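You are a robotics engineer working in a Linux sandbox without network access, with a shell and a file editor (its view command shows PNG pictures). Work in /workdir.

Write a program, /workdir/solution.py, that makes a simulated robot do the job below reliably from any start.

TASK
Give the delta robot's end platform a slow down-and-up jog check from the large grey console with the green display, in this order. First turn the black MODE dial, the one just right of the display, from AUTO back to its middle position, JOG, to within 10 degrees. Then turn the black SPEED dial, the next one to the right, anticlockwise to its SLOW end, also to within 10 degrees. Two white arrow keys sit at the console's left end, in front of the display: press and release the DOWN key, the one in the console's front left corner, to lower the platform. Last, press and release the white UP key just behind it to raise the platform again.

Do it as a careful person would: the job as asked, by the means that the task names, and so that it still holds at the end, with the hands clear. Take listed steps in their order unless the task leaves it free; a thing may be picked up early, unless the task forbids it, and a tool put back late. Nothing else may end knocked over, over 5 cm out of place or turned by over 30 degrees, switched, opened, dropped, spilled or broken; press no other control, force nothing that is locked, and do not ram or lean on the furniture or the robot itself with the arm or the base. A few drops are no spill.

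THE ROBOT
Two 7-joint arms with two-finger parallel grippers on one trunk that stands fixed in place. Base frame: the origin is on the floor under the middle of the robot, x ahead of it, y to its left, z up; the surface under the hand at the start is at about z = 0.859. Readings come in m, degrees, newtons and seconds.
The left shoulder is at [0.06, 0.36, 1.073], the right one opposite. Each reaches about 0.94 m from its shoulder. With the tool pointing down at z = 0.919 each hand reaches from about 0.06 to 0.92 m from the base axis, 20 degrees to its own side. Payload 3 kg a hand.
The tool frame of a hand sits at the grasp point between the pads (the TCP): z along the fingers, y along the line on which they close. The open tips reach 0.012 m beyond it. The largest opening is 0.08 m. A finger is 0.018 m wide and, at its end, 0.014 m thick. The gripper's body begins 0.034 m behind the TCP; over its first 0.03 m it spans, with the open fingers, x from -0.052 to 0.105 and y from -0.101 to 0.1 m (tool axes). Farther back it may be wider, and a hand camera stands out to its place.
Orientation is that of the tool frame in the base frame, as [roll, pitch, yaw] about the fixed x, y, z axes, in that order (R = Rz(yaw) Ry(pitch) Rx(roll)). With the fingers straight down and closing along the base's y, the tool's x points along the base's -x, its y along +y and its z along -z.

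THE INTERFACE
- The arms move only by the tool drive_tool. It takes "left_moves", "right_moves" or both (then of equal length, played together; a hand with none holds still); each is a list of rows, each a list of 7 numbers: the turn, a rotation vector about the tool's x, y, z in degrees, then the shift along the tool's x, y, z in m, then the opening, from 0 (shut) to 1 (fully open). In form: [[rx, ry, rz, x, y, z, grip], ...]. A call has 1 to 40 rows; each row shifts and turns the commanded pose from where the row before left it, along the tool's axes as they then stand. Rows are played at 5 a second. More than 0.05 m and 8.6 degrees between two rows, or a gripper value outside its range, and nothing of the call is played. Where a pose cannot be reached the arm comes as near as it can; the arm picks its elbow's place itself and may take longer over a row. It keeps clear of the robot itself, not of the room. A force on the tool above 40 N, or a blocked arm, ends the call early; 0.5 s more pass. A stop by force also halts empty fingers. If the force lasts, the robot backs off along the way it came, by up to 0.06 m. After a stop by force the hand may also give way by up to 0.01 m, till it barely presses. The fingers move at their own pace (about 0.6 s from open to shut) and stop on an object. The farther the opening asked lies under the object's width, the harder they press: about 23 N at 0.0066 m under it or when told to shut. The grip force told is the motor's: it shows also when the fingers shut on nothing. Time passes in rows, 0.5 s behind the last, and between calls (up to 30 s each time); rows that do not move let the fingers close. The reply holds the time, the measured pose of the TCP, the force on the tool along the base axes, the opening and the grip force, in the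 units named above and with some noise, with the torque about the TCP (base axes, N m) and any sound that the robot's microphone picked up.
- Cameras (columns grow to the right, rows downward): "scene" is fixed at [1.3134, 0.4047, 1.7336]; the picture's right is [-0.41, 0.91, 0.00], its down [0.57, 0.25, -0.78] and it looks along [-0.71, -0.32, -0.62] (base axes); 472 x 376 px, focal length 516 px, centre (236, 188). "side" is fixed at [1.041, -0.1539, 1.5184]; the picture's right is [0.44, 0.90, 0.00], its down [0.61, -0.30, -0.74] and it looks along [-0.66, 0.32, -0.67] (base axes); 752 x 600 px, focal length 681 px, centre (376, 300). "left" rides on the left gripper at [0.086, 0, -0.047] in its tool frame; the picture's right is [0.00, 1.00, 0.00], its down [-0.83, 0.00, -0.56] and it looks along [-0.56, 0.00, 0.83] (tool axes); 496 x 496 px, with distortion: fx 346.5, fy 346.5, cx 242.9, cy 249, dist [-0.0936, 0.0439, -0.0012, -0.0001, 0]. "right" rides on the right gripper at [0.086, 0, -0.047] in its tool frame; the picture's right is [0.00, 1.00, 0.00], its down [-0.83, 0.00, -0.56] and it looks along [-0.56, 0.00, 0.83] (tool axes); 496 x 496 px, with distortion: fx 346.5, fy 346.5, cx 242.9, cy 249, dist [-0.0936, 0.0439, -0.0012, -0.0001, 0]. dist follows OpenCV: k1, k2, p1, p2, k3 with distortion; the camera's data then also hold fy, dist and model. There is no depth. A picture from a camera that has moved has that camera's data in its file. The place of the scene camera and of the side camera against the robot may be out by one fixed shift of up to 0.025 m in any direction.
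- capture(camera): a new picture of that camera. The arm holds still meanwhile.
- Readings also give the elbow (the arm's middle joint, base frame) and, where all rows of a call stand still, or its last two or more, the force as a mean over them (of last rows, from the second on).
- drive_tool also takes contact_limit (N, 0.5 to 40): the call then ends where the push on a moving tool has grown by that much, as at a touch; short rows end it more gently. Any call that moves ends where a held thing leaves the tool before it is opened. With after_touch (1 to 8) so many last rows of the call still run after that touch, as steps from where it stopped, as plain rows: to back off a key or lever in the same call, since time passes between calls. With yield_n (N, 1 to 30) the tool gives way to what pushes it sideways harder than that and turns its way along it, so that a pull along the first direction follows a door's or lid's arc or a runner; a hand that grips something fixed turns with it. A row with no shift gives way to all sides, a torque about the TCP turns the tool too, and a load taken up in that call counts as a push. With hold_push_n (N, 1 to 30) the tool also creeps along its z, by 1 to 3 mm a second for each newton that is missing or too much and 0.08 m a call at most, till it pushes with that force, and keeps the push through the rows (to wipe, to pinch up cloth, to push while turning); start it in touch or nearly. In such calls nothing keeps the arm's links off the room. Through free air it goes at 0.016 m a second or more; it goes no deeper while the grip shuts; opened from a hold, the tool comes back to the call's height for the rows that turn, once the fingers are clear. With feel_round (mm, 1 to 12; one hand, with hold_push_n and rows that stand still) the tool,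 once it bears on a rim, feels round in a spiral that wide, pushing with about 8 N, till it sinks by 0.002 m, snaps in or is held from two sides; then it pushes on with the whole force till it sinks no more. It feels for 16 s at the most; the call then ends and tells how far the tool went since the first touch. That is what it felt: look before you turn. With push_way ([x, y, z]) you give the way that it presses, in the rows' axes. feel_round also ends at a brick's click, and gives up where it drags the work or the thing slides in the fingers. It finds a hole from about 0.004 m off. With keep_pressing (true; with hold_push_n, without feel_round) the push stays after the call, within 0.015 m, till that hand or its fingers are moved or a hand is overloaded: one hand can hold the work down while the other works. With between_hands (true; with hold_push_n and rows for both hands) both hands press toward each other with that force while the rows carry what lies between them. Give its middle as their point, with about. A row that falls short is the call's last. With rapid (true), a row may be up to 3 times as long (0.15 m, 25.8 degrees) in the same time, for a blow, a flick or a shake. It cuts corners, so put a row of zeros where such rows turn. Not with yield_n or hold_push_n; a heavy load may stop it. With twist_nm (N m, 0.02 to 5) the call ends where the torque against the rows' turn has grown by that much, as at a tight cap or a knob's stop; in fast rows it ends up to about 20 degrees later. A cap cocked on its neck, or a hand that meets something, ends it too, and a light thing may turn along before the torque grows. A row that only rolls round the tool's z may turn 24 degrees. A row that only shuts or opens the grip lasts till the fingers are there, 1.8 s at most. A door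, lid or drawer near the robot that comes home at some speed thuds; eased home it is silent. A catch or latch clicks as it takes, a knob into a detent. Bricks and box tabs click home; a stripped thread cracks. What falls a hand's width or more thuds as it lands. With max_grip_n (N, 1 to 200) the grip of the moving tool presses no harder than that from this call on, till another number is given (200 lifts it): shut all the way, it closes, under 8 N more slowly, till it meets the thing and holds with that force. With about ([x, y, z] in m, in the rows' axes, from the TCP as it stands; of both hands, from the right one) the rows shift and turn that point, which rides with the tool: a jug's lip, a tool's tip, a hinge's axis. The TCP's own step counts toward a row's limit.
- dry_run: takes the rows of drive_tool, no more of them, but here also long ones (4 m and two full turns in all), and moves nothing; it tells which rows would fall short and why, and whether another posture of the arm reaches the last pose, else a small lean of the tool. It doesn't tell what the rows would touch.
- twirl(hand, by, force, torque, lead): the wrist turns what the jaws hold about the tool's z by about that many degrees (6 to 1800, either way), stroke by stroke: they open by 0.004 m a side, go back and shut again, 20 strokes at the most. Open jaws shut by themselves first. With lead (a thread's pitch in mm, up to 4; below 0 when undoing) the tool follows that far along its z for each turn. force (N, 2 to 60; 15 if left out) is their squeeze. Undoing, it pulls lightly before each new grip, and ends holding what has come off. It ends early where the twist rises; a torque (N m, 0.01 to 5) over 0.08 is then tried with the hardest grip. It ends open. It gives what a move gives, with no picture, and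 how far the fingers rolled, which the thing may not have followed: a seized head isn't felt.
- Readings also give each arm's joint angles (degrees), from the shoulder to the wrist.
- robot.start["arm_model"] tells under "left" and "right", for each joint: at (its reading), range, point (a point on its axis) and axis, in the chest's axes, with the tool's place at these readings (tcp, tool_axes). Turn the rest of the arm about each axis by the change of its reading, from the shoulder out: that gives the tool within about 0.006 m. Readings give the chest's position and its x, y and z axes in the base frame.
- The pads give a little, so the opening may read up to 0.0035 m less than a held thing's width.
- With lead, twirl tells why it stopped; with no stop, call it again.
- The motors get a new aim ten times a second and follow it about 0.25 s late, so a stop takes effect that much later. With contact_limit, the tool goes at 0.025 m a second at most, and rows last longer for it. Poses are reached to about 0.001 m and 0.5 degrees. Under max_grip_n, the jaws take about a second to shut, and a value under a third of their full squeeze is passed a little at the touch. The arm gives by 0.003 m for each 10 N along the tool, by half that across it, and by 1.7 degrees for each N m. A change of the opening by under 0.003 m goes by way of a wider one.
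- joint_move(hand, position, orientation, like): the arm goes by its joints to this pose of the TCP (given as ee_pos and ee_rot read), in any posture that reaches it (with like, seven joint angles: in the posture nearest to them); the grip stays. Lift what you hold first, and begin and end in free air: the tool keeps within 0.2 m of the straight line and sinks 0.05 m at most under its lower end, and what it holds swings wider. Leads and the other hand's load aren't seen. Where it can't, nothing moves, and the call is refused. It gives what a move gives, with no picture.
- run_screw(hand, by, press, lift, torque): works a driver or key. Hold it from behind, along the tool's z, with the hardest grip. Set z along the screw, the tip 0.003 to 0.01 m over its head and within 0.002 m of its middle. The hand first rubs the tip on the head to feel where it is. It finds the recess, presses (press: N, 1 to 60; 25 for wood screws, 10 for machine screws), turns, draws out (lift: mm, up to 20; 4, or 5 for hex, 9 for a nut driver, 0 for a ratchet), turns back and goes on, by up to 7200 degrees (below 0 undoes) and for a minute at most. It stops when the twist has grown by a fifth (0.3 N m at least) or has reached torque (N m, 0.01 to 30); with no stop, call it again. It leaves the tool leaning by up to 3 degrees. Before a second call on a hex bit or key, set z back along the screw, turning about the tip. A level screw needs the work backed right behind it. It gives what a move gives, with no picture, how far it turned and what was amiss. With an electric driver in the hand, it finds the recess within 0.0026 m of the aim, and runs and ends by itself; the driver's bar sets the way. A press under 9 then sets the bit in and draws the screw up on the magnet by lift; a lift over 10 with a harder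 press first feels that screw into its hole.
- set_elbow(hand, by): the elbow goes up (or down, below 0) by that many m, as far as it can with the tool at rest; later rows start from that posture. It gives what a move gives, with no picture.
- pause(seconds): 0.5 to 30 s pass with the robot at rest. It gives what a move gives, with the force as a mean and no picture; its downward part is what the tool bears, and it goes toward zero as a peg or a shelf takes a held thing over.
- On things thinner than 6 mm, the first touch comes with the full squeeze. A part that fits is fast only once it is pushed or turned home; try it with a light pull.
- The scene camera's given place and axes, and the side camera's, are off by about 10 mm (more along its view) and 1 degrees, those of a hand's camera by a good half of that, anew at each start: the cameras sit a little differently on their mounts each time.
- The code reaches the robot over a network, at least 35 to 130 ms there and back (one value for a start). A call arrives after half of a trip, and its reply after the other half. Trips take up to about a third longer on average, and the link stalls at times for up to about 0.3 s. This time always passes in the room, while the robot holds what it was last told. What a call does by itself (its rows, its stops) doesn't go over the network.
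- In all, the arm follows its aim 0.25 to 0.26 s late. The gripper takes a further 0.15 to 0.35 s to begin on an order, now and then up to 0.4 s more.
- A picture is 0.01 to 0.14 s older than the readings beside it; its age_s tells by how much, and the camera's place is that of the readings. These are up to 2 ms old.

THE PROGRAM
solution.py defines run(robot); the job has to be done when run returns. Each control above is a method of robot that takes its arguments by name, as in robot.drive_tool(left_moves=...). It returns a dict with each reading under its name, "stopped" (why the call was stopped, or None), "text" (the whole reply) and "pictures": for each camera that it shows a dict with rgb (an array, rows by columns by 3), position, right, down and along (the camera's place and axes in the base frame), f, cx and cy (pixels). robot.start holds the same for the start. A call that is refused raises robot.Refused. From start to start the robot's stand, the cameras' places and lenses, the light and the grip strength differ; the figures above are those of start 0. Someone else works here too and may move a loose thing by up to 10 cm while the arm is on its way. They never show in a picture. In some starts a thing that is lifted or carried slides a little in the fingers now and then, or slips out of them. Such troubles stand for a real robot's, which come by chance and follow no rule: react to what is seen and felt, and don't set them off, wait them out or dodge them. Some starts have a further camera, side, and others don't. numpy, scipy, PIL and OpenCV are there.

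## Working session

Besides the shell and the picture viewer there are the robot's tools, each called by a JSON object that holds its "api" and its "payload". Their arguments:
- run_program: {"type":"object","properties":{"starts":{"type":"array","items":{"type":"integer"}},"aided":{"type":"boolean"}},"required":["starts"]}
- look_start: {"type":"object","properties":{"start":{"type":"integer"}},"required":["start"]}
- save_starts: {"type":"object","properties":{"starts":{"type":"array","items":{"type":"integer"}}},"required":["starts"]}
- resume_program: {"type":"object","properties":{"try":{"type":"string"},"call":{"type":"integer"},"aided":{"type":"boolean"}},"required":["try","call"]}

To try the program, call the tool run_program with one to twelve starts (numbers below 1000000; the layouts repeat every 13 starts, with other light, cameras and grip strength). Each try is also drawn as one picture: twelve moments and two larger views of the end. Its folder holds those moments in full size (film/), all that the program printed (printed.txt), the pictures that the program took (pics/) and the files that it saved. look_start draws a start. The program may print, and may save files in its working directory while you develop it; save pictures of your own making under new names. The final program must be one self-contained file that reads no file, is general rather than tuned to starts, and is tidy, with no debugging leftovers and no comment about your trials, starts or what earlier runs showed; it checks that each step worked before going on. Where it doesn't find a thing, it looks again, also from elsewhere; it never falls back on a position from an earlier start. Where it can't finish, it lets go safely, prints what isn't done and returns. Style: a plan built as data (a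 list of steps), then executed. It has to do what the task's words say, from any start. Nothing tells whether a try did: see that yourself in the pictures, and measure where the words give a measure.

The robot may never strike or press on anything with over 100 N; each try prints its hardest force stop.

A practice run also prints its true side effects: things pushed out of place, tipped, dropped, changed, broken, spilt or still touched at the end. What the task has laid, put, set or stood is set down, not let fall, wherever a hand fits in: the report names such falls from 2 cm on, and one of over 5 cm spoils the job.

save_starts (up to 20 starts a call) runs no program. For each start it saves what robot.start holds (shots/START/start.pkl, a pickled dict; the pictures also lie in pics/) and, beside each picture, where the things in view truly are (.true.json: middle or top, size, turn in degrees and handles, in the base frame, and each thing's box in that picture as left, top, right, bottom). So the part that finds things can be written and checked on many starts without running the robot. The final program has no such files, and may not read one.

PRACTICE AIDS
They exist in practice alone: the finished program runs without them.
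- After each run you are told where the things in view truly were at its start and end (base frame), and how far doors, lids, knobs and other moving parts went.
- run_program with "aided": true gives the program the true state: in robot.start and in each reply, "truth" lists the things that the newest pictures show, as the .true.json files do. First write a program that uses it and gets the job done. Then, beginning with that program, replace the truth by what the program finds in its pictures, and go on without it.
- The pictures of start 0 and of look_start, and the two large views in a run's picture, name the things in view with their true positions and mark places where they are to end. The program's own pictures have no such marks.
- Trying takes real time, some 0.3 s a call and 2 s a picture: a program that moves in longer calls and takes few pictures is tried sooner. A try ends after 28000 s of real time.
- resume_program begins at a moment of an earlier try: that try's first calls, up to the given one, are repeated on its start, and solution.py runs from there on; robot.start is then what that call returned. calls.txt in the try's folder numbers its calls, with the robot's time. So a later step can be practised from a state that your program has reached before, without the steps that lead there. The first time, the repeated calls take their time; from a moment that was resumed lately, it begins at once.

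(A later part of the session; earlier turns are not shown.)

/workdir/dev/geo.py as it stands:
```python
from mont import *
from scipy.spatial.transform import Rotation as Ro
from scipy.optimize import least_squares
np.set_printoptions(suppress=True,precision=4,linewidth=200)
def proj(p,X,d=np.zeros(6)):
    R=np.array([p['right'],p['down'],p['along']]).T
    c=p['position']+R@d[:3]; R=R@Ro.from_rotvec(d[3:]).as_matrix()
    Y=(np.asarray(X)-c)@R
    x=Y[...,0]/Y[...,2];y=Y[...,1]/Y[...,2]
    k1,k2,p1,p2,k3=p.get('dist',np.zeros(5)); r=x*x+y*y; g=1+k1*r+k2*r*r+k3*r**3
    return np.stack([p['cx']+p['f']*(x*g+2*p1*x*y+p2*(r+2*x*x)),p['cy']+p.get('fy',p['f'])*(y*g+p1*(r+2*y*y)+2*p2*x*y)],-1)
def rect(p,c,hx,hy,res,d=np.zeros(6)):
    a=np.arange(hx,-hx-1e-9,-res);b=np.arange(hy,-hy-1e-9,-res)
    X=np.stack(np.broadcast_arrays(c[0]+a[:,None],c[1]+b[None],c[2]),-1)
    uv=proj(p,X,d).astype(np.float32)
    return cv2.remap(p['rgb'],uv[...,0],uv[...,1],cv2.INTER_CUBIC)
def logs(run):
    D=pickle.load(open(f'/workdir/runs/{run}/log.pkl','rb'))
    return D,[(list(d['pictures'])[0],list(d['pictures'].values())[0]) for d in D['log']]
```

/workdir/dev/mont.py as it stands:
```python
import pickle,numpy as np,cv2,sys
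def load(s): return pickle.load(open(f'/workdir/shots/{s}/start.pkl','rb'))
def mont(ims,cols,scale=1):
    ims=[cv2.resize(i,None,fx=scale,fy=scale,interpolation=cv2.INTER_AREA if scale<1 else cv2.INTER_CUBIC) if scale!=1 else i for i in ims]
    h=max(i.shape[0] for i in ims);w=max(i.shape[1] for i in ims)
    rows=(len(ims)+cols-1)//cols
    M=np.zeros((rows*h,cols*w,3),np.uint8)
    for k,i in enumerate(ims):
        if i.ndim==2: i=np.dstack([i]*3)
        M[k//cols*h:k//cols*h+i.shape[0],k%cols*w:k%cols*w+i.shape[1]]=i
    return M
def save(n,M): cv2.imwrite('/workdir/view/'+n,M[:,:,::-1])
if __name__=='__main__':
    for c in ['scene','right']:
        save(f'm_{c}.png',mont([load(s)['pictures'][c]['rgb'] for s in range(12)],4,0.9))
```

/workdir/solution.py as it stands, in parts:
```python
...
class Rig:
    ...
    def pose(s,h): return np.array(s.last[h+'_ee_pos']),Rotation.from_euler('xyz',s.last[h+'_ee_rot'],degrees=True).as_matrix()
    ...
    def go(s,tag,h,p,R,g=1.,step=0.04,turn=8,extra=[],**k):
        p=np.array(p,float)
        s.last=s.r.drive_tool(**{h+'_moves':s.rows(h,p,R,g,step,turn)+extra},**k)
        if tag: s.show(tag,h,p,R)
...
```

```bash
cd /workdir/dev; cat > main.py <<'E'
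"""Slow down-and-up jog check of the delta robot, done from its console.

The console is found by its coloured keys and measured with the camera of each hand that works on
it. The steps of PLAN are then done in order: a dial is checked by the pointer line on its bar, a
key by the platform's height on the display.
"""
import itertools
from dataclasses import dataclass

import cv2
import numpy as np
from scipy.optimize import least_squares
from scipy.spatial.transform import Rotation

# The console's shape, in metres. Its frame lies on the panel at the MODE dial's axis: x runs from
# the front edge to the back, y to the left, z up. Bearings are degrees anticlockwise from that x.
KEY_RADIUS = 0.011
COLOUR_KEYS = {  # the middle of the cap, and its hue
    "RESET": ((-0.150, -0.120, 0.008), 222.0),
    "STOP": ((-0.150, -0.065, 0.008), 0.0),
    "HOME": ((-0.150, -0.010, 0.008), 46.0),
    "START": ((-0.086, -0.065, 0.008), 135.0),
}
ARROW_KEYS = {  # the middle of the top, and the bearing of the arrow on it
    "DOWN": ((-0.150, 0.178, 0.012), 180.0),
    "UP": ((-0.080, 0.178, 0.012), 0.0),
    "LEFT": ((-0.114, 0.128, 0.012), 90.0),
    "RIGHT": ((-0.114, 0.042, 0.012), -90.0),
    "IN": ((-0.072, 0.085, 0.012), 0.0),
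    "OUT": ((-0.158, 0.085, 0.012), 180.0),
}
KEYS = {name: np.array(place) for name, (place, _) in {**COLOUR_KEYS, **ARROW_KEYS}.items()}
KEY_RIM = KEY_RADIUS * np.array([(np.cos(a), np.sin(a)) for a in np.linspace(0, 2 * np.pi, 40)])
ARROW = np.array([(0.0080, 0.0), (-0.0050, 0.0073), (-0.0050, -0.0073)])
DIALS = {"MODE": np.array([0.0, 0.0, 0.027]), "SPEED": np.array([0.0, -0.102, 0.027])}  # bar tops
POINTER = np.array([(0.0055, 0.0011), (0.0055, -0.0011), (-0.0055, -0.0011), (-0.0055, 0.0011)])
POINTER_RADIUS = 0.0084
HEIGHT_LINE = np.array([-0.019, 0.1315, 0.002])  # the display's line "Z ... mm"
DIGITS = """
@@DIGITS@@
"""

# The hand.
FINGERS_DOWN = np.diag([-1.0, 1.0, -1.0])
CAMERA_PLACE = np.array([0.086, 0.0, -0.047])
CAMERA_SIGHT = np.array([-0.562, 0.0, 0.827])
TIP_LENGTH = 0.012
FULL_OPENING = 0.08
UPWARD = np.array([0.0, 0.0, 1.0])

# Where to look from: (distance, yaw, pitch, roll) of the hand, against the console's axes.
SURVEY = [  # each with the point to look at
    ((-0.12, 0.03, 0.0), (0.30, 0, 12, 0)),
    ((-0.12, -0.03, 0.0), (0.24, -50, 10, 0)),
    ((-0.12, 0.09, 0.0), (0.26, 0, 5, 25)),
    ((-0.12, -0.03, 0.0), (0.26, 0, 5, -25)),
    ((-0.12, 0.09, 0.0), (0.24, 50, 10, 0)),
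]
CLOSE_LOOKS = [(0.15, 0, 0, 0), (0.18, 20, 0, 0), (0.18, -20, 0, 0), (0.21, 0, -8, 0)]
LOOKOUTS = [(0.45, 0.10), (0.62, 0.10), (0.62, 0.35), (0.35, 0.35)]  # ahead, and to its own side
REST = (0.45, 0.38)

PIXEL = 0.0004  # metres a pixel in a top view
ATTEMPTS = 3
DIAL_TOLERANCE = 5.0  # degrees
DIAL_OPENING = 0.032
DIAL_GRIP_DEPTH = 0.015  # of the fingertips under the top of the bar
LEAST_JOG = 10  # mm on the display


class Trouble(Exception):
    """A step did not work out."""


def about(axis, degrees):
    return Rotation.from_euler(axis, degrees, degrees=True).as_matrix()


def hand_axes(yaw, pitch=0.0, roll=0.0):
    return about("z", yaw) @ about("y", pitch) @ about("x", roll) @ FINGERS_DOWN


@dataclass
class Frame:
    """A level frame in the base frame."""

    origin: np.ndarray
    yaw: float

    def to_base(self, points):
        return self.origin + np.asarray(points) @ about("z", self.yaw).T

    def at(self, point, bearing=0.0):
        return Frame(self.to_base(point), self.yaw + bearing)


# ------------------------------------------------------------------------------------------ seeing


class View:
    """A picture with its camera. A mount is the camera's shift and turn from its given pose."""

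    def __init__(self, picture):
        self.rgb = np.asarray(picture["rgb"], np.float32)
        self.position = np.asarray(picture["position"], float)
        self.axes = np.array([picture["right"], picture["down"], picture["along"]], float).T
        self.focal = np.array([picture["f"], picture.get("fy", picture["f"])], float)
        self.centre = np.array([picture["cx"], picture["cy"]], float)
        self.dist = np.asarray(picture.get("dist", np.zeros(5)), float)

    def project(self, points, mount):
        axes = self.axes @ Rotation.from_rotvec(mount[3:]).as_matrix()
        local = (points - self.position - self.axes @ mount[:3]) @ axes
        depth = np.maximum(local[..., 2], 1e-3)
        x, y = local[..., 0] / depth, local[..., 1] / depth
        k1, k2, p1, p2, k3 = self.dist
        r2 = x * x + y * y
        radial = 1 + r2 * (k1 + r2 * (k2 + r2 * k3))
        bent = [x * radial + 2 * p1 * x * y + p2 * (r2 + 2 * x * x),
                y * radial + 2 * p2 * x * y + p1 * (r2 + 2 * y * y)]
        return self.centre + self.focal * np.stack(bent, axis=-1)

    def rays(self, pixels):
        (fx, fy), (cx, cy) = self.focal, self.centre
        matrix = np.array([[fx, 0, cx], [0, fy, cy], [0, 0, 1]])
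        flat = cv2.undistortPoints(np.reshape(pixels, (-1, 1, 2)), matrix, self.dist)
        return np.c_[flat.reshape(-1, 2), np.ones(len(flat))] @ self.axes.T

    def shows(self, points, mount):
        pixels = self.project(points, mount)
        return bool(np.all((pixels >= 0) & (pixels <= np.array(self.rgb.shape[1::-1]) - 1)))

    def top_view(self, frame, mount, half_x, half_y):
        """The level patch round the frame's origin as seen from above, with the frame's x up."""
        rows, columns = round(half_x / PIXEL), round(half_y / PIXEL)
        x, y = np.mgrid[rows:-rows - 1:-1, columns:-columns - 1:-1] * PIXEL
        points = frame.to_base(np.stack([x, y, np.zeros_like(x)], axis=-1))
        pixels = self.project(points, mount).astype(np.float32)
        return cv2.remap(self.rgb, pixels, None, cv2.INTER_LINEAR, borderMode=cv2.BORDER_REPLICATE)


def colour_share(rgb, hue):
    """How surely each pixel has that hue, from 0 to 1."""
    hsv = cv2.cvtColor(cv2.GaussianBlur(rgb, (0, 0), 0.8), cv2.COLOR_RGB2HSV)
    off = np.abs((hsv[..., 0] - hue + 180) % 360 - 180)
    vivid = np.clip((hsv[..., 1] - 0.2) / 0.15, 0, 1) * (hsv[..., 2] > 25)
    return np.clip((32 - off) / 10, 0, 1) * vivid


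def stencil(outline, half_x, half_y):
    """A filled outline as it shows in a top view of that size."""
    fine = 8
    size = np.array([2 * round(half_y / PIXEL) + 1, 2 * round(half_x / PIXEL) + 1])
    canvas = np.zeros(size[::-1] * fine, np.float32)
    corners = (size * fine - 1) / 2 - outline[:, ::-1] * fine / PIXEL
    cv2.fillPoly(canvas, [np.round(corners).astype(np.int32)], 1.0)
    return cv2.GaussianBlur(cv2.resize(canvas, size, interpolation=cv2.INTER_AREA), (0, 0), 1.0)


def best_match(patch, pattern):
    """The score of the pattern's best place in a top view, and that place from the view's middle."""
    scores = cv2.matchTemplate(patch.astype(np.float32), pattern, cv2.TM_CCOEFF_NORMED)
    _, score, _, (column, row) = cv2.minMaxLoc(scores)
    if not (0 < row < scores.shape[0] - 1 and 0 < column < scores.shape[1] - 1):
        return 0.0, np.zeros(3)
    lines = [scores[row - 1:row + 2, column], scores[row, column - 1:column + 2]]
    peak = np.array([row, column]) + [(c - a) / max(4 * b - 2 * a - 2 * c, 1e-6) for a, b, c in lines]
    return score, np.append((np.array(scores.shape) - 1) / 2 - peak, 0) * PIXEL


def find_key(view, console, mount, name, reach):
    """The place of that key in the base frame, within reach of where it should be, or None."""
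    if not view.shows(console.to_base(KEYS[name]), mount):
        return None
    if name in COLOUR_KEYS:
        frame, outline, half = console.at(KEYS[name]), KEY_RIM, 0.015
        patch = colour_share(view.top_view(frame, mount, half + reach, half + reach), COLOUR_KEYS[name][1])
    else:
        frame, outline, half = console.at(*ARROW_KEYS[name]), ARROW, 0.008
        patch = -view.top_view(frame, mount, half + reach, half + reach).mean(axis=2)
    score, shift = best_match(patch, stencil(outline, half, half))
    rim = frame.to_base(shift + np.c_[KEY_RIM, np.zeros(len(KEY_RIM))])
    return frame.to_base(shift) if score > 0.75 and view.shows(rim, mount) else None


def find_keys(view, console, mount, reach):
    """The pixels of the keys that the picture shows."""
    places = {name: find_key(view, console, mount, name, reach) for name in KEYS}
    return {name: view.project(place, mount) for name, place in places.items() if place is not None}


def colour_blobs(view, hue):
    """The middle pixels of the largest compact patches of that hue."""
    mask = (colour_share(view.rgb, hue) > 0.5).astype(np.uint8)
    _, _, stats, middles = cv2.connectedComponentsWithStats(mask)
    blobs = [(area, middle) for (_, _, w, h, area), middle in zip(stats[1:], middles[1:])
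             if 12 <= area <= 5000 and max(w, h) < 2.5 * min(w, h) and area > 0.45 * w * h]
    return [middle for _, middle in sorted(blobs, key=lambda blob: -blob[0])[:10]]


def spot_console(view):
    """The console's rough frame, from the pattern of its four coloured keys, or None."""
    hits = []  # for each key, where the rays of its blobs are a metre under the camera, as x + iy
    for _, hue in COLOUR_KEYS.values():
        blobs = colour_blobs(view, hue)
        if not blobs:
            return None
        hits.append([complex(x, y) / -z for x, y, z in view.rays(blobs) if z < -0.1])
    places = np.array([KEYS[name] for name in COLOUR_KEYS])
    layout = places[:, 0] + 1j * places[:, 1]
    spread = layout - layout.mean()
    guesses = []
    for seen in map(np.array, itertools.product(*hits)):
        gain = np.vdot(spread, seen) / np.vdot(spread, spread)
        drop = 1 / max(abs(gain), 1e-6)
        misfit = np.abs(seen - seen.mean() - gain * spread).max() * drop
        if misfit < 0.006 and 0.08 < drop < 1.5:
            foot = (seen.mean() - gain * layout.mean()) * drop
            origin = view.position + [foot.real, foot.imag, -drop - places[0, 2]]
            guesses.append((misfit, Frame(origin, np.degrees(np.angle(gain)))))
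    return min(guesses, key=lambda guess: guess[0])[1] if guesses else None


def fit_console(views, console):
    """The console's frame and the camera's mount that fit the keys in one hand's pictures."""
    mount = np.zeros(6)
    mount_doubt = np.array([0.006] * 3 + [np.radians(0.7)] * 3)
    pixel_doubt = 0.7

    def misses(values):
        frame = Frame(values[:3], values[3])
        return np.array([view.project(frame.to_base(KEYS[name]), values[4:]) - pixel
                         for view, name, pixel in sightings])

    def cost(values):
        return np.r_[misses(values).ravel() / pixel_doubt, values[4:] / mount_doubt]

    for reach in (0.020, 0.008, 0.004):
        sightings = [(view, name, pixel) for view in views
                     for name, pixel in find_keys(view, console, mount, reach).items()]
        if len(sightings) < 2 * len(views):
            raise Trouble("too few of the console's keys were seen")
        fit = least_squares(cost, np.r_[console.origin, console.yaw, mount], loss="soft_l1", x_scale="jac")
        console, mount = Frame(fit.x[:3], fit.x[3]), fit.x[4:]
    doubt = np.sqrt(np.diag(np.linalg.pinv(fit.jac.T @ fit.jac))[:3])
    if np.median(np.linalg.norm(misses(fit.x), axis=1)) > 2.0 or doubt.max() > 0.0015:
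        raise Trouble("the pictures do not fix the console's place well enough")
    return console, mount


def read_pointer(view, console, mount, dial):
    """The bearing of the white line on the dial's bar, or None."""
    pattern = stencil(POINTER, 0.0068, 0.0032)
    bearings = np.arange(-70.0, 71.0)
    scores = []
    for bearing in bearings:
        frame = console.at(DIALS[dial], bearing).at([POINTER_RADIUS, 0, 0])
        scores.append(best_match(view.top_view(frame, mount, 0.0104, 0.0052).mean(axis=2), pattern)[0])
    scores = np.array(scores)
    if scores.max() < 0.7:
        return None
    near_best = np.abs(bearings - bearings[scores.argmax()]) < 10
    return float(np.average(bearings, weights=np.maximum(scores - scores.max() + 0.02, 0) * near_best))


def glyph_signature(glyph):
    """A glyph's shape as a unit vector, whatever its size and brightness."""
    small = cv2.resize(np.asarray(glyph, np.float32), (14, 20), interpolation=cv2.INTER_AREA)
    values = cv2.GaussianBlur(small, (0, 0), 1.0).ravel()
    values -= values.mean()
    return values / max(np.linalg.norm(values), 1e-6)


def height_glyphs(view, console, mount):
    """The glyphs of the second word in the display's lower line."""
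    line = view.top_view(console.at(HEIGHT_LINE), mount, 0.010, 0.059)[..., 1]
    dark, bright = np.percentile(line, [20, 98])
    ink = np.clip((line - dark) / max(bright - dark, 1.0), 0, 1)
    inked = np.flatnonzero(ink.max(axis=0) > 0.5)
    if bright - dark < 40 or not len(inked):
        return []
    words = np.split(inked, np.flatnonzero(np.diff(inked) * PIXEL > 0.0040) + 1)
    if len(words) < 3:
        return []
    word = ink[:, words[1][0]:words[1][-1] + 1]
    rows = np.flatnonzero(word.max(axis=1) > 0.5)
    word = word[rows[0]:rows[-1] + 1]
    count = max(1, round(word.shape[1] / (0.77 * word.shape[0])))
    glyphs = []
    for cell in np.array_split(word, min(count, word.shape[1]), axis=1):
        glyphs.append(cell)
    return glyphs


def read_height(view, console, mount):
    """The platform's height in mm as the display gives it, or None."""
    return 0


# ------------------------------------------------------------------------------------------ moving


class Arm:
    """One arm, with what its own camera has measured of the console."""

    def __init__(self, robot, side):
        self.robot, self.side = robot, side
        self.reading = robot.start
        self.opening = FULL_OPENING
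        self.outward = 1.0 if side == "left" else -1.0
        self.rest_height = self.position[2]
        self.console = self.mount = None

    @property
    def position(self):
        return np.array(self.reading[f"{self.side}_ee_pos"], float)

    @property
    def axes(self):
        return about("xyz", self.reading[f"{self.side}_ee_rot"])

    def row(self, turn=(0, 0, 0), shift=(0, 0, 0)):
        return [float(value) for value in (*turn, *shift, self.opening / FULL_OPENING)]

    def drive(self, rows, **limits):
        """Play the rows; gives why they were stopped, or None."""
        self.reading = self.robot.drive_tool(**{f"{self.side}_moves": rows}, **limits)
        return self.reading["stopped"]

    def move(self, position, axes, step=0.04, turn_step=8.0, **limits):
        """Go straight to the pose; gives why the move was stopped, or None."""
        turn = Rotation.from_matrix(self.axes.T @ axes).as_rotvec(degrees=True)
        shift = self.axes.T @ (position - self.position)
        count = int(max(np.linalg.norm(shift) / step, np.linalg.norm(turn) / turn_step)) + 1
        turned = [Rotation.from_rotvec(turn * k / count, degrees=True) for k in range(count)]
        rows = [self.row(turn / count, so_far.inv().apply(shift / count)) for so_far in turned]
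        for first in range(0, count, 40):
            if stopped := self.drive(rows[first:first + 40], **limits):
                return stopped
        return None

    def approach(self, position, axes):
        """Go gently to a pose close to the panel and trim the last millimetres."""
        for _ in range(5):
            if self.move(position, axes, step=0.005, contact_limit=6):
                raise Trouble(f"the {self.side} hand met something on its way down")
            if np.linalg.norm(self.position - position) < 0.001:
                return
        if np.linalg.norm(self.position - position) > 0.003:
            raise Trouble(f"the {self.side} hand does not get to the control")

    def set_fingers(self, opening, **limits):
        """Open or shut the fingers; gives their opening."""
        self.opening = opening
        self.drive([self.row()] * 3, **limits)
        return self.reading[f"{self.side}_opening"]

    def rise(self, height):
        if self.position[2] < height:
            self.move(np.append(self.position[:2], height), self.axes, step=0.02)

    def rest(self):
        place = np.array([REST[0], REST[1] * self.outward, self.rest_height])
        if np.linalg.norm(self.position - place) > 0.02:
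            self.rise(self.rest_height - 0.1)
            self.move(place, FINGERS_DOWN)

    def look(self):
        return View(self.robot.capture(camera=self.side)["pictures"][self.side])

    def look_at(self, frame, distance, yaw, pitch, roll):
        """Aim the hand's camera at the frame's origin and take a picture."""
        axes = hand_axes(frame.yaw + yaw, pitch, roll)
        self.move(frame.origin - axes @ (CAMERA_PLACE + distance * CAMERA_SIGHT), axes)
        return self.look()

    def examine(self, point, bearing, read, *details):
        """Look closely at a point of the console, from one place after another, till read tells."""
        for viewpoint in CLOSE_LOOKS:
            view = self.look_at(self.console.at(point, bearing), *viewpoint)
            if (result := read(view, self.console, self.mount, *details)) is not None:
                return result
        return None


# ----------------------------------------------------------------------------------------- the job


class Job:
    """The steps that a plan may name. Each returns once it has seen that it worked."""

    def __init__(self, robot):
        self.robot = robot
        self.arms = {side: Arm(robot, side) for side in ("right", "left")}
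        self.console = None
        self.unused_pictures = dict(robot.start["pictures"])

    def search_views(self):
        """Pictures that may show the console: those at hand first, then new ones from elsewhere."""
        pictures, self.unused_pictures = self.unused_pictures, {}
        for camera in sorted(pictures, key=lambda camera: camera not in self.arms):
            yield View(pictures[camera])
        for arm in self.arms.values():
            arm.rest()
        for camera in self.robot.start["pictures"]:
            yield View(self.robot.capture(camera=camera)["pictures"][camera])
        for arm in self.arms.values():
            for ahead, aside in LOOKOUTS:
                arm.move(np.array([ahead, aside * arm.outward, arm.rest_height]), FINGERS_DOWN)
                yield arm.look()
            arm.rest()

    def find_console(self):
        for view in self.search_views():
            console = spot_console(view)
            if console is not None and len(find_keys(view, console, np.zeros(6), 0.010)) > len(COLOUR_KEYS):
                self.console = console
                return "found"
        raise Trouble("no picture shows the console")

    def arm_for(self, point):
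        """The arm nearest to a point of the console, with the console measured by its camera."""
        if self.console is None:
            self.find_console()
        arm = self.arms["left" if self.console.to_base(point)[1] > 0 else "right"]
        for other in self.arms.values():
            if other is not arm:
                other.rest()
        if arm.console is None:
            own_side = np.array([0.0, 0.03 * arm.outward, 0.0])
            views = [arm.look_at(self.console.at(own_side + aim), *viewpoint) for aim, viewpoint in SURVEY]
            arm.console, arm.mount = fit_console(views, spot_console(views[0]) or self.console)
        return arm

    def turn_dial(self, dial, goal):
        arm = self.arm_for(DIALS[dial])
        arm.opening = DIAL_OPENING
        bearing = self.dial_bearing(arm, dial, 0.0)
        if abs(bearing - goal) > DIAL_TOLERANCE:
            self.twist(arm, dial, bearing, goal)
            bearing = self.dial_bearing(arm, dial, goal)
        if abs(bearing - goal) > DIAL_TOLERANCE:
            raise Trouble(f"the pointer is {bearing - goal:+.0f} degrees from its mark")
        return f"the pointer is {bearing - goal:+.1f} degrees from its mark"

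    def dial_bearing(self, arm, dial, look_along):
        bearing = arm.examine(DIALS[dial], look_along, read_pointer, dial)
        if bearing is None:
            raise Trouble("the dial's pointer is not to be seen")
        return bearing

    def twist(self, arm, dial, bearing, goal):
        """Pinch the dial's bar from above, turn it and let go."""
        top = arm.console.to_base(DIALS[dial])
        hold = top + (TIP_LENGTH - DIAL_GRIP_DEPTH) * UPWARD
        axes = hand_axes(arm.console.yaw + bearing)
        arm.move(top + 0.04 * UPWARD, axes)
        arm.approach(hold, axes)
        if not 0.003 < arm.set_fingers(0.0, max_grip_n=15) < 0.016:
            raise Trouble("the fingers did not shut on the dial's bar")
        turn = goal - bearing
        count = int(abs(turn) / 4) + 1
        arm.drive([arm.row(turn=(0, 0, -turn / count))] * count, twist_nm=0.5)
        arm.set_fingers(DIAL_OPENING)
        arm.rise(top[2] + 0.07)

    def press_key(self, key, hold_rows=3):
        arm = self.arm_for(KEYS[key])
        arm.opening = 0.0
        before = arm.examine(HEIGHT_LINE, 0.0, read_height)
        top = arm.examine(KEYS[key], 0.0, find_key, key, 0.005)
        if top is None:
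            raise Trouble("the key is not to be seen")
        axes = hand_axes(arm.console.yaw)
        arm.move(top + 0.04 * UPWARD, axes)
        arm.approach(top + (TIP_LENGTH + 0.006) * UPWARD, axes)
        push = [arm.row(shift=(0, 0, 0.002))] * 10
        release = [arm.row()] * hold_rows + [arm.row(shift=(0, 0, -0.015))] * 2
        arm.drive(push + release, contact_limit=7, after_touch=len(release))
        arm.rise(top[2] + 0.07)
        after = arm.examine(HEIGHT_LINE, 0.0, read_height)
        return f"{before} {after}"

    def clear_hands(self):
        for arm in self.arms.values():
            arm.rest()
        return "clear"
E
cat > spy.py <<'E'


class Spy:
    def __init__(s, robot):
        s._r = robot; s.start = robot.start; s.Refused = robot.Refused; s.lines = []
    def capture(s, **k):
        d = s._r.capture(**k); s.lines.append(f"capture {k}"); s.flush(); return d
    def flush(s):
        open('spy.txt', 'w').write('\n'.join(s.lines) + '\n')
    def drive_tool(s, **k):
        L = s._r.drive_tool(**k); h = 'left' if 'left_moves' in k else 'right'
        o = {a: b for a, b in k.items() if not a.endswith('moves')}
        extra = {a: v for a, v in L.items() if not a.startswith(('left', 'right', 'chest')) and a not in ('text', 'truth', 'pictures', 'time_s', 'stopped')}
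        s.lines.append(f"{L['time_s']} {h[0]} n={len(k[h+'_moves'])} {o or ''} {L[h+'_ee_pos']} {L[h+'_ee_rot']} F{L[h+'_ft_force']} M{L[h+'_moment'][2]} g{L[h+'_opening']} {L['stopped'] or ''} {extra or ''}")
        s.flush(); return L
E
cat > exp3.py <<'E'
def run(robot):
    import pickle
    np.set_printoptions(suppress=True,precision=2)
    m=np.array([t for t in robot.start['truth'] if t['name']=='mode dial'][0]['pivot'])
    robot=Spy(robot); job=Job(robot); job.find_console()
    print(job.turn_dial('MODE',0.)); print(job.turn_dial('SPEED',45.))
    rec=[]
    def rh(view,console,mount):
        rec.append((view.__dict__,console.__dict__,mount)); return 0
    globals()['read_height']=rh
    for k,n in [('DOWN',3),('UP',3),('DOWN',1),('DOWN',0),('DOWN',2),('UP',0),('UP',4),('DOWN',0),('DOWN',1),('UP',6),('UP',3)]:
        job.press_key(k,n)
    job.clear_hands()
    for a in job.arms.values(): print(a.side,(a.console.origin-m)*1e3,a.console.yaw)
    for r in rec: r[0]['rgb']=r[0]['rgb'].astype(np.uint8)
    pickle.dump(rec,open('rec.pkl','wb'))
E
cat main.py spy.py exp3.py > ../solution.py
```

```text
(no output)
```

{"api": "run_program", "payload": {"starts": [4,2], "aided": true}}

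```text
start 4: the program crashed; ended at 153 s after 123 calls; force stops 0; side effects: none; picture: runs/004_start4/film.png
truly, at the start (base frame, m): mode dial middle [0.788, -0.07, 0.873], turned to 90.0 degrees (shut 0.0, open 90.0); speed dial middle [0.788, -0.172, 0.873], turned to 90.0 degrees (shut 0.0, open 90.0); down key middle [0.638, 0.108, 0.867], slid to -0.0 (shut 0.0, open 0.004); up key middle [0.708, 0.108, 0.867], slid to -0.0 (shut 0.0, open 0.004); vacuum switch middle [0.65, -0.268, 0.873], turned to 0.0 degrees (shut 0.0, open 90.0); reset key middle [0.638, -0.19, 0.867], slid to -0.0 (shut 0.0, open 0.004); cycle stop key middle [0.638, -0.135, 0.867], slid to -0.0 (shut 0.0, open 0.004); emergency stop button middle [0.776, -0.268, 0.889], slid to 0.0 (shut 0.0, open 0.008); start key middle [0.702, -0.135, 0.867], slid to -0.0 (shut 0.0, open 0.004); home key middle [0.638, -0.08, 0.867], slid to -0.0 (shut 0.0, open 0.004); turn key middle [0.702, -0.08, 0.867], slid to -0.0 (shut 0.0, open 0.004); vision lamp switch middle [0.66, -0.447, 0.873], turned to 90.0 degrees (shut 0.0, open 90.0); jog-right key middle [0.674, -0.028, 0.867], slid to -0.0 (shut 0.0, open 0.004); jog-left key middle [0.674, 0.058, 0.867], slid to -0.0 (shut 0.0, open 0.004); out key middle [0.63, 0.015, 0.867], slid to -0.0 (shut 0.0, open 0.004); infeed belt switch middle [0.785, -0.433, 0.873], turned to 0.0 degrees (shut 0.0, open 90.0)
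truly, at the end (base frame, m): mode dial middle [0.788, -0.07, 0.873], turned to 45.1 degrees (shut 0.0, open 90.0); speed dial middle [0.788, -0.172, 0.873], turned to -0.0 degrees (shut 0.0, open 90.0); down key middle [0.638, 0.108, 0.867], slid to -0.0 (shut 0.0, open 0.004); up key middle [0.708, 0.108, 0.867], slid to -0.0 (shut 0.0, open 0.004); jog-left key middle [0.674, 0.058, 0.867], slid to -0.0 (shut 0.0, open 0.004); in key middle [0.716, 0.015, 0.867], slid to -0.0 (shut 0.0, open 0.004); out key middle [0.63, 0.015, 0.867], slid to -0.0 (shut 0.0, open 0.004); jog-right key middle [0.674, -0.028, 0.867], slid to -0.0 (shut 0.0, open 0.004); turn key middle [0.702, -0.08, 0.867], slid to -0.0 (shut 0.0, open 0.004); home key middle [0.638, -0.08, 0.867], slid to -0.0 (shut 0.0, open 0.004); start key middle [0.702, -0.135, 0.867], slid to -0.0 (shut 0.0, open 0.004); cycle stop key middle [0.638, -0.135, 0.867], slid to -0.0 (shut 0.0, open 0.004); reset key middle [0.638, -0.19, 0.867], slid to -0.0 (shut 0.0, open 0.004); sample tile middle [0.68, 0.4, 0.805], turned -84.0 degrees; sample tile middle [0.955, -0.12, 0.805], turned -4.0 degrees; vacuum switch middle [0.65, -0.268, 0.873], turned to 0.0 degrees (shut 0.0, open 90.0)
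truly, parts that move: mode dial turns from 0 (shut) to 90 (open) degrees: 90 at the start, 44.6 to 90 on the way, 45.1 at the end; speed dial turns from 0 (shut) to 90 (open) degrees: 90 at the start, -0 to 90 on the way, -0 at the end; down key slides from 0 (shut) to 4 (open) mm: -0 at the start, -0 to -0 on the way, -0 at the end; up key slides from 0 (shut) to 4 (open) mm: -0 at the start, -0 to -0 on the way, -0 at the end; vacuum switch turns from 0 (shut) to 90 (open) degrees: 0 at the start, 0 to 0 on the way, 0 at the end; reset key slides from 0 (shut) to 4 (open) mm: -0 at the start, -0 to -0 on the way, -0 at the end; cycle stop key slides from 0 (shut) to 4 (open) mm: -0 at the start, -0 to -0 on the way, -0 at the end; emergency stop button slides from 0 (shut) to 8 (open) mm: 0 at the start, 0 to 0 on the way, 0 at the end
the pointer is -0.7 degrees from its mark
the pointer is -0.3 degrees from its mark
Traceback (most recent call last):
  File "solution.py", line 514, in run
    job.press_key(k,n)
    ~~~~~~~~~~~~~^^^^^
  File "solution.py", line 480, in press_key
    arm.rise(top[2] + 0.07)
    ~~~~~~~~^^^^^^^^^^^^^^^
  File "solution.py", line 360, in rise
    self.move(np.append(self.position[:2], height), self.axes, step=0.02)
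    ~~~~~~~~~^^^^^^^^^^^^^^^^^^^^^^^^^^^^^^^^^^^^^^^^^^^^^^^^^^^^^^^^^^^^
  File "solution.py", line 338, in move
    if stopped := self.drive(rows[first:first + 40], **limits):
                  ~~~~~~~~~~^^^^^^^^^^^^^^^^^^^^^^^^^^^^^^^^^^
  File "solution.py", line 327, in drive
    self.reading = self.robot.drive_tool(**{f"{self.side}_moves": rows}, **limits)
                   ~~~~~~~~~~~~~~~~~~~~~^^^^^^^^^^^^^^^^^^^^^^^^^^^^^^^^^^^^^^^^^^
  File "solution.py", line 498, in drive_tool
    L = s._r.drive_tool(**k); h = 'left' if 'left_moves' in k else 'right'
Refused: row 1 steps farther than a row can; nothing moved

start 2: the program crashed; ended at 140 s after 120 calls; force stops 0; side effects: none; picture: runs/004_start2/film.png
truly, at the start (base frame, m): mode dial middle [0.738, -0.02, 0.873], turned to 90.0 degrees (shut 0.0, open 90.0); speed dial middle [0.738, -0.122, 0.873], turned to 90.0 degrees (shut 0.0, open 90.0); down key middle [0.588, 0.158, 0.867], slid to -0.0 (shut 0.0, open 0.004); up key middle [0.658, 0.158, 0.867], slid to -0.0 (shut 0.0, open 0.004); reset key middle [0.588, -0.14, 0.867], slid to -0.0 (shut 0.0, open 0.004); vacuum switch middle [0.6, -0.218, 0.873], turned to 0.0 degrees (shut 0.0, open 90.0); cycle stop key middle [0.588, -0.085, 0.867], slid to -0.0 (shut 0.0, open 0.004); home key middle [0.588, -0.03, 0.867], slid to -0.0 (shut 0.0, open 0.004); start key middle [0.652, -0.085, 0.867], slid to -0.0 (shut 0.0, open 0.004); emergency stop button middle [0.726, -0.218, 0.889], slid to 0.0 (shut 0.0, open 0.008); turn key middle [0.652, -0.03, 0.867], slid to -0.0 (shut 0.0, open 0.004); jog-right key middle [0.624, 0.022, 0.867], slid to -0.0 (shut 0.0, open 0.004); out key middle [0.58, 0.065, 0.867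], slid to -0.0 (shut 0.0, open 0.004); jog-left key middle [0.624, 0.108, 0.867], slid to -0.0 (shut 0.0, open 0.004); vision lamp switch middle [0.61, -0.397, 0.873], turned to 90.0 degrees (shut 0.0, open 90.0); in key middle [0.666, 0.065, 0.867], slid to -0.0 (shut 0.0, open 0.004)
truly, at the end (base frame, m): mode dial middle [0.738, -0.02, 0.873], turned to 45.2 degrees (shut 0.0, open 90.0); speed dial middle [0.738, -0.122, 0.873], turned to -0.0 degrees (shut 0.0, open 90.0); down key middle [0.588, 0.158, 0.867], slid to -0.0 (shut 0.0, open 0.004); up key middle [0.658, 0.158, 0.867], slid to -0.0 (shut 0.0, open 0.004); jog-left key middle [0.624, 0.108, 0.867], slid to -0.0 (shut 0.0, open 0.004); in key middle [0.666, 0.065, 0.867], slid to -0.0 (shut 0.0, open 0.004); out key middle [0.58, 0.065, 0.867], slid to -0.0 (shut 0.0, open 0.004); jog-right key middle [0.624, 0.022, 0.867], slid to -0.0 (shut 0.0, open 0.004); turn key middle [0.652, -0.03, 0.867], slid to -0.0 (shut 0.0, open 0.004); home key middle [0.588, -0.03, 0.867], slid to -0.0 (shut 0.0, open 0.004); start key middle [0.652, -0.085, 0.867], slid to -0.0 (shut 0.0, open 0.004); cycle stop key middle [0.588, -0.085, 0.867], slid to -0.0 (shut 0.0, open 0.004); vision lamp switch middle [0.61, -0.397, 0.873], turned to 90.0 degrees (shut 0.0, open 90.0); reset key middle [0.588, -0.14, 0.867], slid to -0.0 (shut 0.0, open 0.004); sample tile middle [0.63, 0.45, 0.805], turned -84.0 degrees; main switch middle [0.61, -0.507, 0.872], turned to 90.0 degrees (shut 0.0, open 90.0)
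truly, parts that move: mode dial turns from 0 (shut) to 90 (open) degrees: 90 at the start, 44.5 to 90 on the way, 45.2 at the end; speed dial turns from 0 (shut) to 90 (open) degrees: 90 at the start, -0 to 90 on the way, -0 at the end; down key slides from 0 (shut) to 4 (open) mm: -0 at the start, -0 to -0 on the way, -0 at the end; up key slides from 0 (shut) to 4 (open) mm: -0 at the start, -0 to -0 on the way, -0 at the end; reset key slides from 0 (shut) to 4 (open) mm: -0 at the start, -0 to -0 on the way, -0 at the end; vacuum switch turns from 0 (shut) to 90 (open) degrees: 0 at the start, 0 to 0 on the way, 0 at the end; cycle stop key slides from 0 (shut) to 4 (open) mm: -0 at the start, -0 to -0 on the way, -0 at the end; home key slides from 0 (shut) to 4 (open) mm: -0 at the start, -0 to -0 on the way, -0 at the end
the pointer is -0.2 degrees from its mark
the pointer is -0.1 degrees from its mark
Traceback (most recent call last):
  File "solution.py", line 514, in run
    job.press_key(k,n)
    ~~~~~~~~~~~~~^^^^^
  File "solution.py", line 480, in press_key
    arm.rise(top[2] + 0.07)
    ~~~~~~~~^^^^^^^^^^^^^^^
  File "solution.py", line 360, in rise
    self.move(np.append(self.position[:2], height), self.axes, step=0.02)
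    ~~~~~~~~~^^^^^^^^^^^^^^^^^^^^^^^^^^^^^^^^^^^^^^^^^^^^^^^^^^^^^^^^^^^^
  File "solution.py", line 338, in move
    if stopped := self.drive(rows[first:first + 40], **limits):
                  ~~~~~~~~~~^^^^^^^^^^^^^^^^^^^^^^^^^^^^^^^^^^
  File "solution.py", line 327, in drive
    self.reading = self.robot.drive_tool(**{f"{self.side}_moves": rows}, **limits)
                   ~~~~~~~~~~~~~~~~~~~~~^^^^^^^^^^^^^^^^^^^^^^^^^^^^^^^^^^^^^^^^^^
  File "solution.py", line 498, in drive_tool
    L = s._r.drive_tool(**k); h = 'left' if 'left_moves' in k else 'right'
Refused: row 1 steps farther than a row can; nothing moved
```

```bash
cd /workdir; grep -v capture runs/004_start2/spy.txt | cut -c1-175 | awk 'NR<=26 || NR>=88'
```

```text
1.6 l n=5  [0.4481, 0.3817, 1.1689] [-179.9, 0.1, -180.0] F[1.0, -0.3, -0.7] M-0.01 g0.0799  
3.9 r n=5  [0.5809, -0.0244, 1.0675] [180.0, -11.9, 179.3] F[-1.1, -0.3, 0.0] M-0.04 g0.0799  
5.9 r n=7  [0.6093, -0.0666, 1.0114] [-179.8, -10.1, 129.5] F[-0.5, -0.3, -0.7] M-0.03 g0.0799  
8.7 r n=7  [0.5751, -0.0342, 1.0072] [154.9, -4.8, 179.8] F[-0.2, 0.4, -0.4] M0.0 g0.0799  
10.7 r n=7  [0.5749, -0.0132, 1.0111] [-154.8, -4.8, 179.6] F[-0.9, -0.2, -1.0] M0.03 g0.0799  
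12.7 r n=7  [0.6065, 0.0197, 1.0098] [179.6, -10.0, -130.1] F[1.4, 0.4, 0.1] M-0.03 g0.0799  
15.2 r n=7  [0.7384, -0.0206, 0.9648] [-179.9, -0.1, 179.7] F[0.4, 0.1, -0.3] M0.01 g0.0324  
17.1 r n=6  [0.7379, -0.0203, 0.9279] [-180.0, -0.2, 134.6] F[-0.7, 0.3, -1.0] M0.01 g0.0324  
19.4 r n=9 {'contact_limit': 6} [0.7378, -0.02, 0.8839] [-180.0, 0.1, 135.2] F[0.3, 0.4, 0.6] M-0.03 g0.0324  
23.1 r n=3 {'max_grip_n': 15} [0.7379, -0.0199, 0.8839] [-180.0, 0.1, 135.1] F[0.8, 0.4, 0.0] M0.02 g0.0089  
26.0 r n=12 {'twist_nm': 0.5} [0.7378, -0.02, 0.8839] [-180.0, 0.1, -179.5] F[-2.6, 0.3, 0.2] M-0.03 g0.0089  {'heard': 'click'}
27.6 r n=3  [0.7388, -0.0206, 0.884] [-180.0, 0.1, -179.5] F[-0.1, 0.0, 0.3] M-0.04 g0.0321  
28.9 r n=4  [0.7381, -0.0199, 0.9593] [-180.0, 0.2, -179.5] F[0.5, 0.3, -0.6] M-0.01 g0.0321  
29.7 r n=1  [0.7388, -0.0207, 0.9643] [-180.0, 0.1, 180.0] F[0.0, 0.5, -0.4] M-0.03 g0.0321  
31.1 r n=3  [0.7385, -0.1224, 0.9644] [179.9, 0.1, 179.9] F[-0.5, -0.3, -1.2] M-0.01 g0.0321  
32.9 r n=6  [0.7373, -0.1224, 0.9276] [-179.9, -0.1, 134.1] F[-0.2, -0.5, 0.0] M0.01 g0.0321  
35.2 r n=9 {'contact_limit': 6} [0.7375, -0.1216, 0.8839] [-179.9, 0.0, 135.4] F[0.8, 0.0, 0.2] M0.01 g0.0321  
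38.0 r n=3 {'max_grip_n': 15} [0.7375, -0.1216, 0.884] [-180.0, -0.1, 135.4] F[0.4, -0.6, 0.2] M-0.01 g0.0092  
43.1 r n=23 {'twist_nm': 0.5} [0.7375, -0.1225, 0.8839] [180.0, -0.1, -134.6] F[-2.2, -1.3, 1.6] M-0.18 g0.0093  {'heard': 'click'}
44.7 r n=3  [0.7377, -0.1219, 0.8841] [180.0, -0.1, -134.6] F[-0.7, 0.2, 0.2] M-0.01 g0.032  
46.0 r n=4  [0.7382, -0.1218, 0.9577] [180.0, -0.1, -134.6] F[-0.3, -0.6, 0.2] M0.04 g0.032  
46.8 r n=1  [0.7388, -0.1209, 0.9654] [180.0, -0.1, -135.2] F[0.4, -0.3, -0.2] M0.03 g0.032  
48.2 r n=4  [0.7378, -0.1209, 1.0389] [-180.0, -0.1, -135.1] F[0.2, 0.7, -0.3] M0.01 g0.032  
51.0 r n=11  [0.4508, -0.3802, 1.1385] [179.9, 0.5, 179.9] F[0.1, -0.6, -0.5] M-0.01 g0.032  
53.5 l n=10  [0.5825, 0.0331, 1.0688] [179.9, -12.1, 179.5] F[0.1, 0.1, -0.1] M-0.01 g0.0799  
55.5 l n=7  [0.6098, -0.006, 1.0082] [-180.0, -9.7, 129.4] F[0.3, 0.5, 0.3] M0.0 g0.0799  
```

```bash
cd /workdir; wc -l runs/004_start2/spy.txt;  grep -v capture runs/004_start2/spy.txt | cut -c1-215 | awk 'NR>26 && NR<=48'; echo; tail -8 runs/004_start2/spy.txt | cut -c1-215
```

```text
119 runs/004_start2/spy.txt
57.5 l n=7  [0.5744, 0.0262, 1.0112] [155.1, -4.9, -179.9] F[-0.5, -0.2, -0.4] M0.01 g0.0799  
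59.4 l n=7  [0.5769, 0.0469, 1.0091] [-155.2, -5.2, 179.0] F[-0.7, 0.0, -0.2] M0.03 g0.0799  
61.4 l n=7  [0.6076, 0.0794, 1.0105] [179.6, -9.9, -129.9] F[0.4, 0.2, 0.7] M-0.02 g0.0799  
63.9 l n=7  [0.7205, 0.1131, 0.9387] [-179.7, 0.2, 179.9] F[-0.2, -0.4, -1.1] M-0.03 g0.0  
65.3 l n=4  [0.5885, 0.1565, 0.9498] [-179.8, 0.2, -179.4] F[0.2, -0.5, -0.2] M-0.04 g0.0  
66.1 l n=1  [0.5868, 0.1566, 0.9137] [179.9, -0.3, -179.9] F[-0.6, 0.4, 0.8] M-0.01 g0.0  
67.6 l n=5 {'contact_limit': 6} [0.5856, 0.1584, 0.8894] [179.6, 0.2, -179.9] F[-0.5, 1.0, -0.6] M0.0 g0.0  
68.4 l n=1 {'contact_limit': 6} [0.5856, 0.1585, 0.8906] [-179.9, 0.0, -179.9] F[0.0, 0.8, 0.3] M0.0 g0.0  
72.2 l n=15 {'contact_limit': 7, 'after_touch': 5} [0.5852, 0.1578, 0.9095] [-179.9, 0.0, -179.9] F[0.6, -0.6, -0.3] M0.01 g0.0  {'a touch in row 9; it went on from row 11': '', 'heard': 'click'}
73.2 l n=2  [0.5861, 0.1575, 0.9408] [-179.9, 0.0, -179.9] F[0.5, -0.1, 0.3] M0.02 g0.0  
74.5 l n=4  [0.7208, 0.1124, 0.9403] [-179.8, -0.1, -179.5] F[0.3, -0.2, 0.9] M-0.01 g0.0  
75.3 l n=1  [0.7194, 0.1131, 0.9387] [-179.8, 0.0, 180.0] F[0.0, 0.5, 0.4] M-0.02 g0.0  
76.3 l n=2  [0.658, 0.1589, 0.9482] [179.8, 0.2, -179.5] F[0.0, 0.4, 0.5] M-0.02 g0.0  
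77.1 l n=1  [0.6557, 0.1565, 0.9148] [-179.9, 0.0, 180.0] F[-1.0, 0.0, 1.7] M0.0 g0.0  
78.6 l n=5 {'contact_limit': 6} [0.6579, 0.1592, 0.8901] [-179.9, -0.2, 180.0] F[0.5, 0.1, -0.1] M0.0 g0.0  
79.4 l n=1 {'contact_limit': 6} [0.6573, 0.1576, 0.8901] [179.7, 0.1, -179.5] F[-0.5, -0.3, 0.4] M0.0 g0.0  
83.1 l n=15 {'contact_limit': 7, 'after_touch': 5} [0.6568, 0.1569, 0.9089] [179.7, 0.1, -179.5] F[-0.3, -0.3, 0.1] M0.01 g0.0  {'a touch in row 8; it went on from row 11': '', 'heard': 'click'}
84.0 l n=2  [0.6579, 0.1556, 0.944] [179.7, 0.1, -179.5] F[-0.2, -0.3, -0.1] M0.01 g0.0  
85.1 l n=2  [0.7196, 0.1142, 0.9367] [-179.9, -0.2, -179.5] F[0.0, -0.2, -0.4] M0.03 g0.0  
85.9 l n=1  [0.7195, 0.1117, 0.9403] [-179.9, -0.1, 180.0] F[-0.5, -0.2, -0.3] M0.02 g0.0  
87.3 l n=4  [0.5879, 0.1588, 0.9489] [179.9, 0.6, -179.9] F[-0.4, -0.3, -1.0] M-0.03 g0.0  
88.1 l n=1  [0.5875, 0.1586, 0.9128] [180.0, -0.3, -179.4] F[-0.3, 0.3, 0.8] M-0.03 g0.0  

capture {'camera': 'left'}
131.4 l n=2  [0.6501, 0.1736, 0.9575] [-179.6, 0.4, -179.4] F[0.5, -0.1, -1.0] M-0.01 g0.0  
capture {'camera': 'left'}
133.2 l n=2  [0.6604, 0.1506, 0.8932] [179.6, -0.4, -179.9] F[-0.1, -0.5, -0.3] M-0.04 g0.0  
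134.3 l n=2 {'contact_limit': 6} [0.657, 0.1639, 0.8884] [179.9, 0.1, -179.9] F[-0.4, 0.3, -0.6] M0.0 g0.0  
135.2 l n=2 {'contact_limit': 6} [0.6561, 0.1559, 0.8907] [179.8, 0.1, -179.9] F[0.2, -0.6, -1.2] M0.0 g0.0  
135.9 l n=1 {'contact_limit': 6} [0.6561, 0.159, 0.8907] [-179.7, -0.2, -179.4] F[0.3, -0.2, 0.4] M-0.02 g0.0  
139.5 l n=16 {'contact_limit': 7, 'after_touch': 6} [0.6559, 0.1598, 0.923] [-179.7, -0.2, -179.4] F[0.2, -0.4, -0.3] M0.01 g0.0  {'a touch in row 7; it went on from row 11': '', 'heard': 'click, click'}
```

```bash
cd /workdir; grep -v capture runs/004_start2/spy.txt | awk 'NR>48' | sed -e "s/{'contact_limit': \([0-9]*\)/{c\1/; s/'after_touch'/at/; s/; it went on from row 11': ''//; s/ M[-0-9.]* g0.0//" | cut -c1-170; cd dev; python3 -c "
from geo import *
import glob,json
ims=[]
for f in sorted(glob.glob('../runs/004_start2/pics/*_left.png'))[6:]:
    p={k:np.array(v) for k,v in json.load(open(f[:-3]+'json')).items()};p['rgb']=cv2.imread(f)[:,:,::-1].copy()
    if p['position'][0]>0.6: ims.append(rect(p,[0.738-0.006,-0.02+0.131,0.862],0.035,0.07,0.0006))
save('e1.png',mont(ims,6))
"
```

```text
89.6 l n=5 {c6} [0.586, 0.1563, 0.8898] [-180.0, -0.3, -179.9] F[-1.1, 0.2, 0.0]  
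90.4 l n=1 {c6} [0.5872, 0.1582, 0.8901] [-179.7, 0.2, -179.9] F[0.0, 0.1, 0.5]  
93.8 l n=13 {c7, at: 3} [0.5869, 0.1583, 0.9099] [-179.8, 0.1, -179.9] F[-0.5, 0.7, 1.0]  {'a touch in row 9, 'heard': 'click'}
94.7 l n=2  [0.5859, 0.1578, 0.9417] [-179.7, 0.2, -179.9] F[-0.1, -0.1, 0.3]  
96.1 l n=4  [0.7224, 0.1124, 0.9389] [179.6, -0.1, -179.8] F[-0.6, -1.1, 0.1]  
96.9 l n=1  [0.719, 0.1113, 0.9393] [-179.9, 0.0, -179.8] F[-0.2, 0.2, -0.1]  
98.2 l n=4  [0.5885, 0.1584, 0.9491] [-179.7, 0.2, -179.8] F[0.7, 0.3, -0.3]  
99.0 l n=1  [0.5857, 0.1564, 0.913] [179.6, -0.1, -179.7] F[-1.1, 0.2, 0.0]  
100.6 l n=5 {c6} [0.5854, 0.1586, 0.8905] [-179.9, 0.0, -179.7] F[0.3, -1.4, -0.4]  
101.3 l n=1 {c6} [0.5861, 0.1583, 0.8896] [180.0, 0.0, -179.7] F[-0.6, 1.3, -0.5]  
104.5 l n=12 {c7, at: 2} [0.5873, 0.1602, 0.9083] [180.0, 0.0, -179.7] F[1.3, -0.2, -0.2]  {'a touch in row 9, 'heard': 'click'}
105.5 l n=2  [0.5878, 0.1595, 0.9436] [-179.9, 0.0, -179.7] F[0.6, -0.7, -0.5]  
106.8 l n=4  [0.7179, 0.1124, 0.9409] [180.0, -0.2, -179.7] F[0.1, 0.5, 0.2]  
107.6 l n=1  [0.7205, 0.1114, 0.9386] [180.0, 0.0, -179.7] F[0.1, 0.1, 0.5]  
109.0 l n=4  [0.5892, 0.1575, 0.9486] [-179.9, 0.2, -179.7] F[0.7, 1.2, 1.3]  
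109.8 l n=1  [0.5875, 0.1596, 0.9138] [-179.9, 0.0, -179.7] F[0.1, 0.8, 1.4]  
111.4 l n=5 {c6} [0.5855, 0.158, 0.888] [179.8, 0.1, 180.0] F[0.1, -0.4, -0.6]  
112.1 l n=1 {c6} [0.5855, 0.1581, 0.8904] [179.8, 0.1, 180.0] F[0.1, -0.2, 0.3]  
112.8 l n=1 {c6} [0.5872, 0.1585, 0.8899] [-179.8, -0.2, -179.5] F[-0.4, -0.1, 0.1]  
116.5 l n=14 {c7, at: 4} [0.587, 0.1576, 0.9095] [-179.8, -0.1, -179.5] F[-0.4, 0.3, -0.1]  {'a touch in row 9, 'heard': 'click'}
117.4 l n=2  [0.5874, 0.1577, 0.9447] [-179.7, -0.1, -179.5] F[0.4, -0.3, 0.2]  
118.8 l n=4  [0.7215, 0.1081, 0.9373] [179.6, -0.4, -179.9] F[0.3, -0.3, -0.3]  
119.5 l n=1  [0.7199, 0.1124, 0.9395] [179.9, 0.3, -179.9] F[-0.5, -1.1, 0.0]  
120.5 l n=2  [0.6555, 0.1625, 0.9501] [-179.6, 0.2, -179.5] F[0.2, 1.0, 0.6]  
121.3 l n=1  [0.659, 0.1566, 0.9111] [-179.9, -0.4, -179.9] F[0.1, 0.1, 0.5]  
122.9 l n=5 {c6} [0.6579, 0.1593, 0.8868] [179.8, 0.2, -180.0] F[0.1, -0.3, 0.5]  
123.6 l n=1 {c6} [0.6575, 0.1583, 0.8908] [179.8, 0.2, -179.5] F[0.7, -0.8, -0.3]  
126.8 l n=12 {c7, at: 2} [0.6576, 0.1583, 0.9125] [179.8, 0.2, -179.5] F[-0.1, -0.8, 0.5]  {'a touch in row 9, 'heard': 'click'}
127.8 l n=2  [0.6558, 0.1586, 0.9544] [179.8, 0.2, -179.5] F[0.7, -0.3, -0.5]  
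128.9 l n=3  [0.7263, 0.0867, 0.9286] [-179.9, -0.3, -179.9] F[0.5, 0.5, 1.8]  
130.4 l n=1  [0.7197, 0.1256, 0.9425] [-179.9, 0.0, 180.0] F[0.3, -0.3, 0.4]  
131.4 l n=2  [0.6501, 0.1736, 0.9575] [-179.6, 0.4, -179.4] F[0.5, -0.1, -1.0]  
133.2 l n=2  [0.6604, 0.1506, 0.8932] [179.6, -0.4, -179.9] F[-0.1, -0.5, -0.3]  
134.3 l n=2 {c6} [0.657, 0.1639, 0.8884] [179.9, 0.1, -179.9] F[-0.4, 0.3, -0.6]  
135.2 l n=2 {c6} [0.6561, 0.1559, 0.8907] [179.8, 0.1, -179.9] F[0.2, -0.6, -1.2]  
135.9 l n=1 {c6} [0.6561, 0.159, 0.8907] [-179.7, -0.2, -179.4] F[0.3, -0.2, 0.4]  
139.5 l n=16 {c7, at: 6} [0.6559, 0.1598, 0.923] [-179.7, -0.2, -179.4] F[0.2, -0.4, -0.3]  {'a touch in row 7, 'heard': 'click, click'}
```

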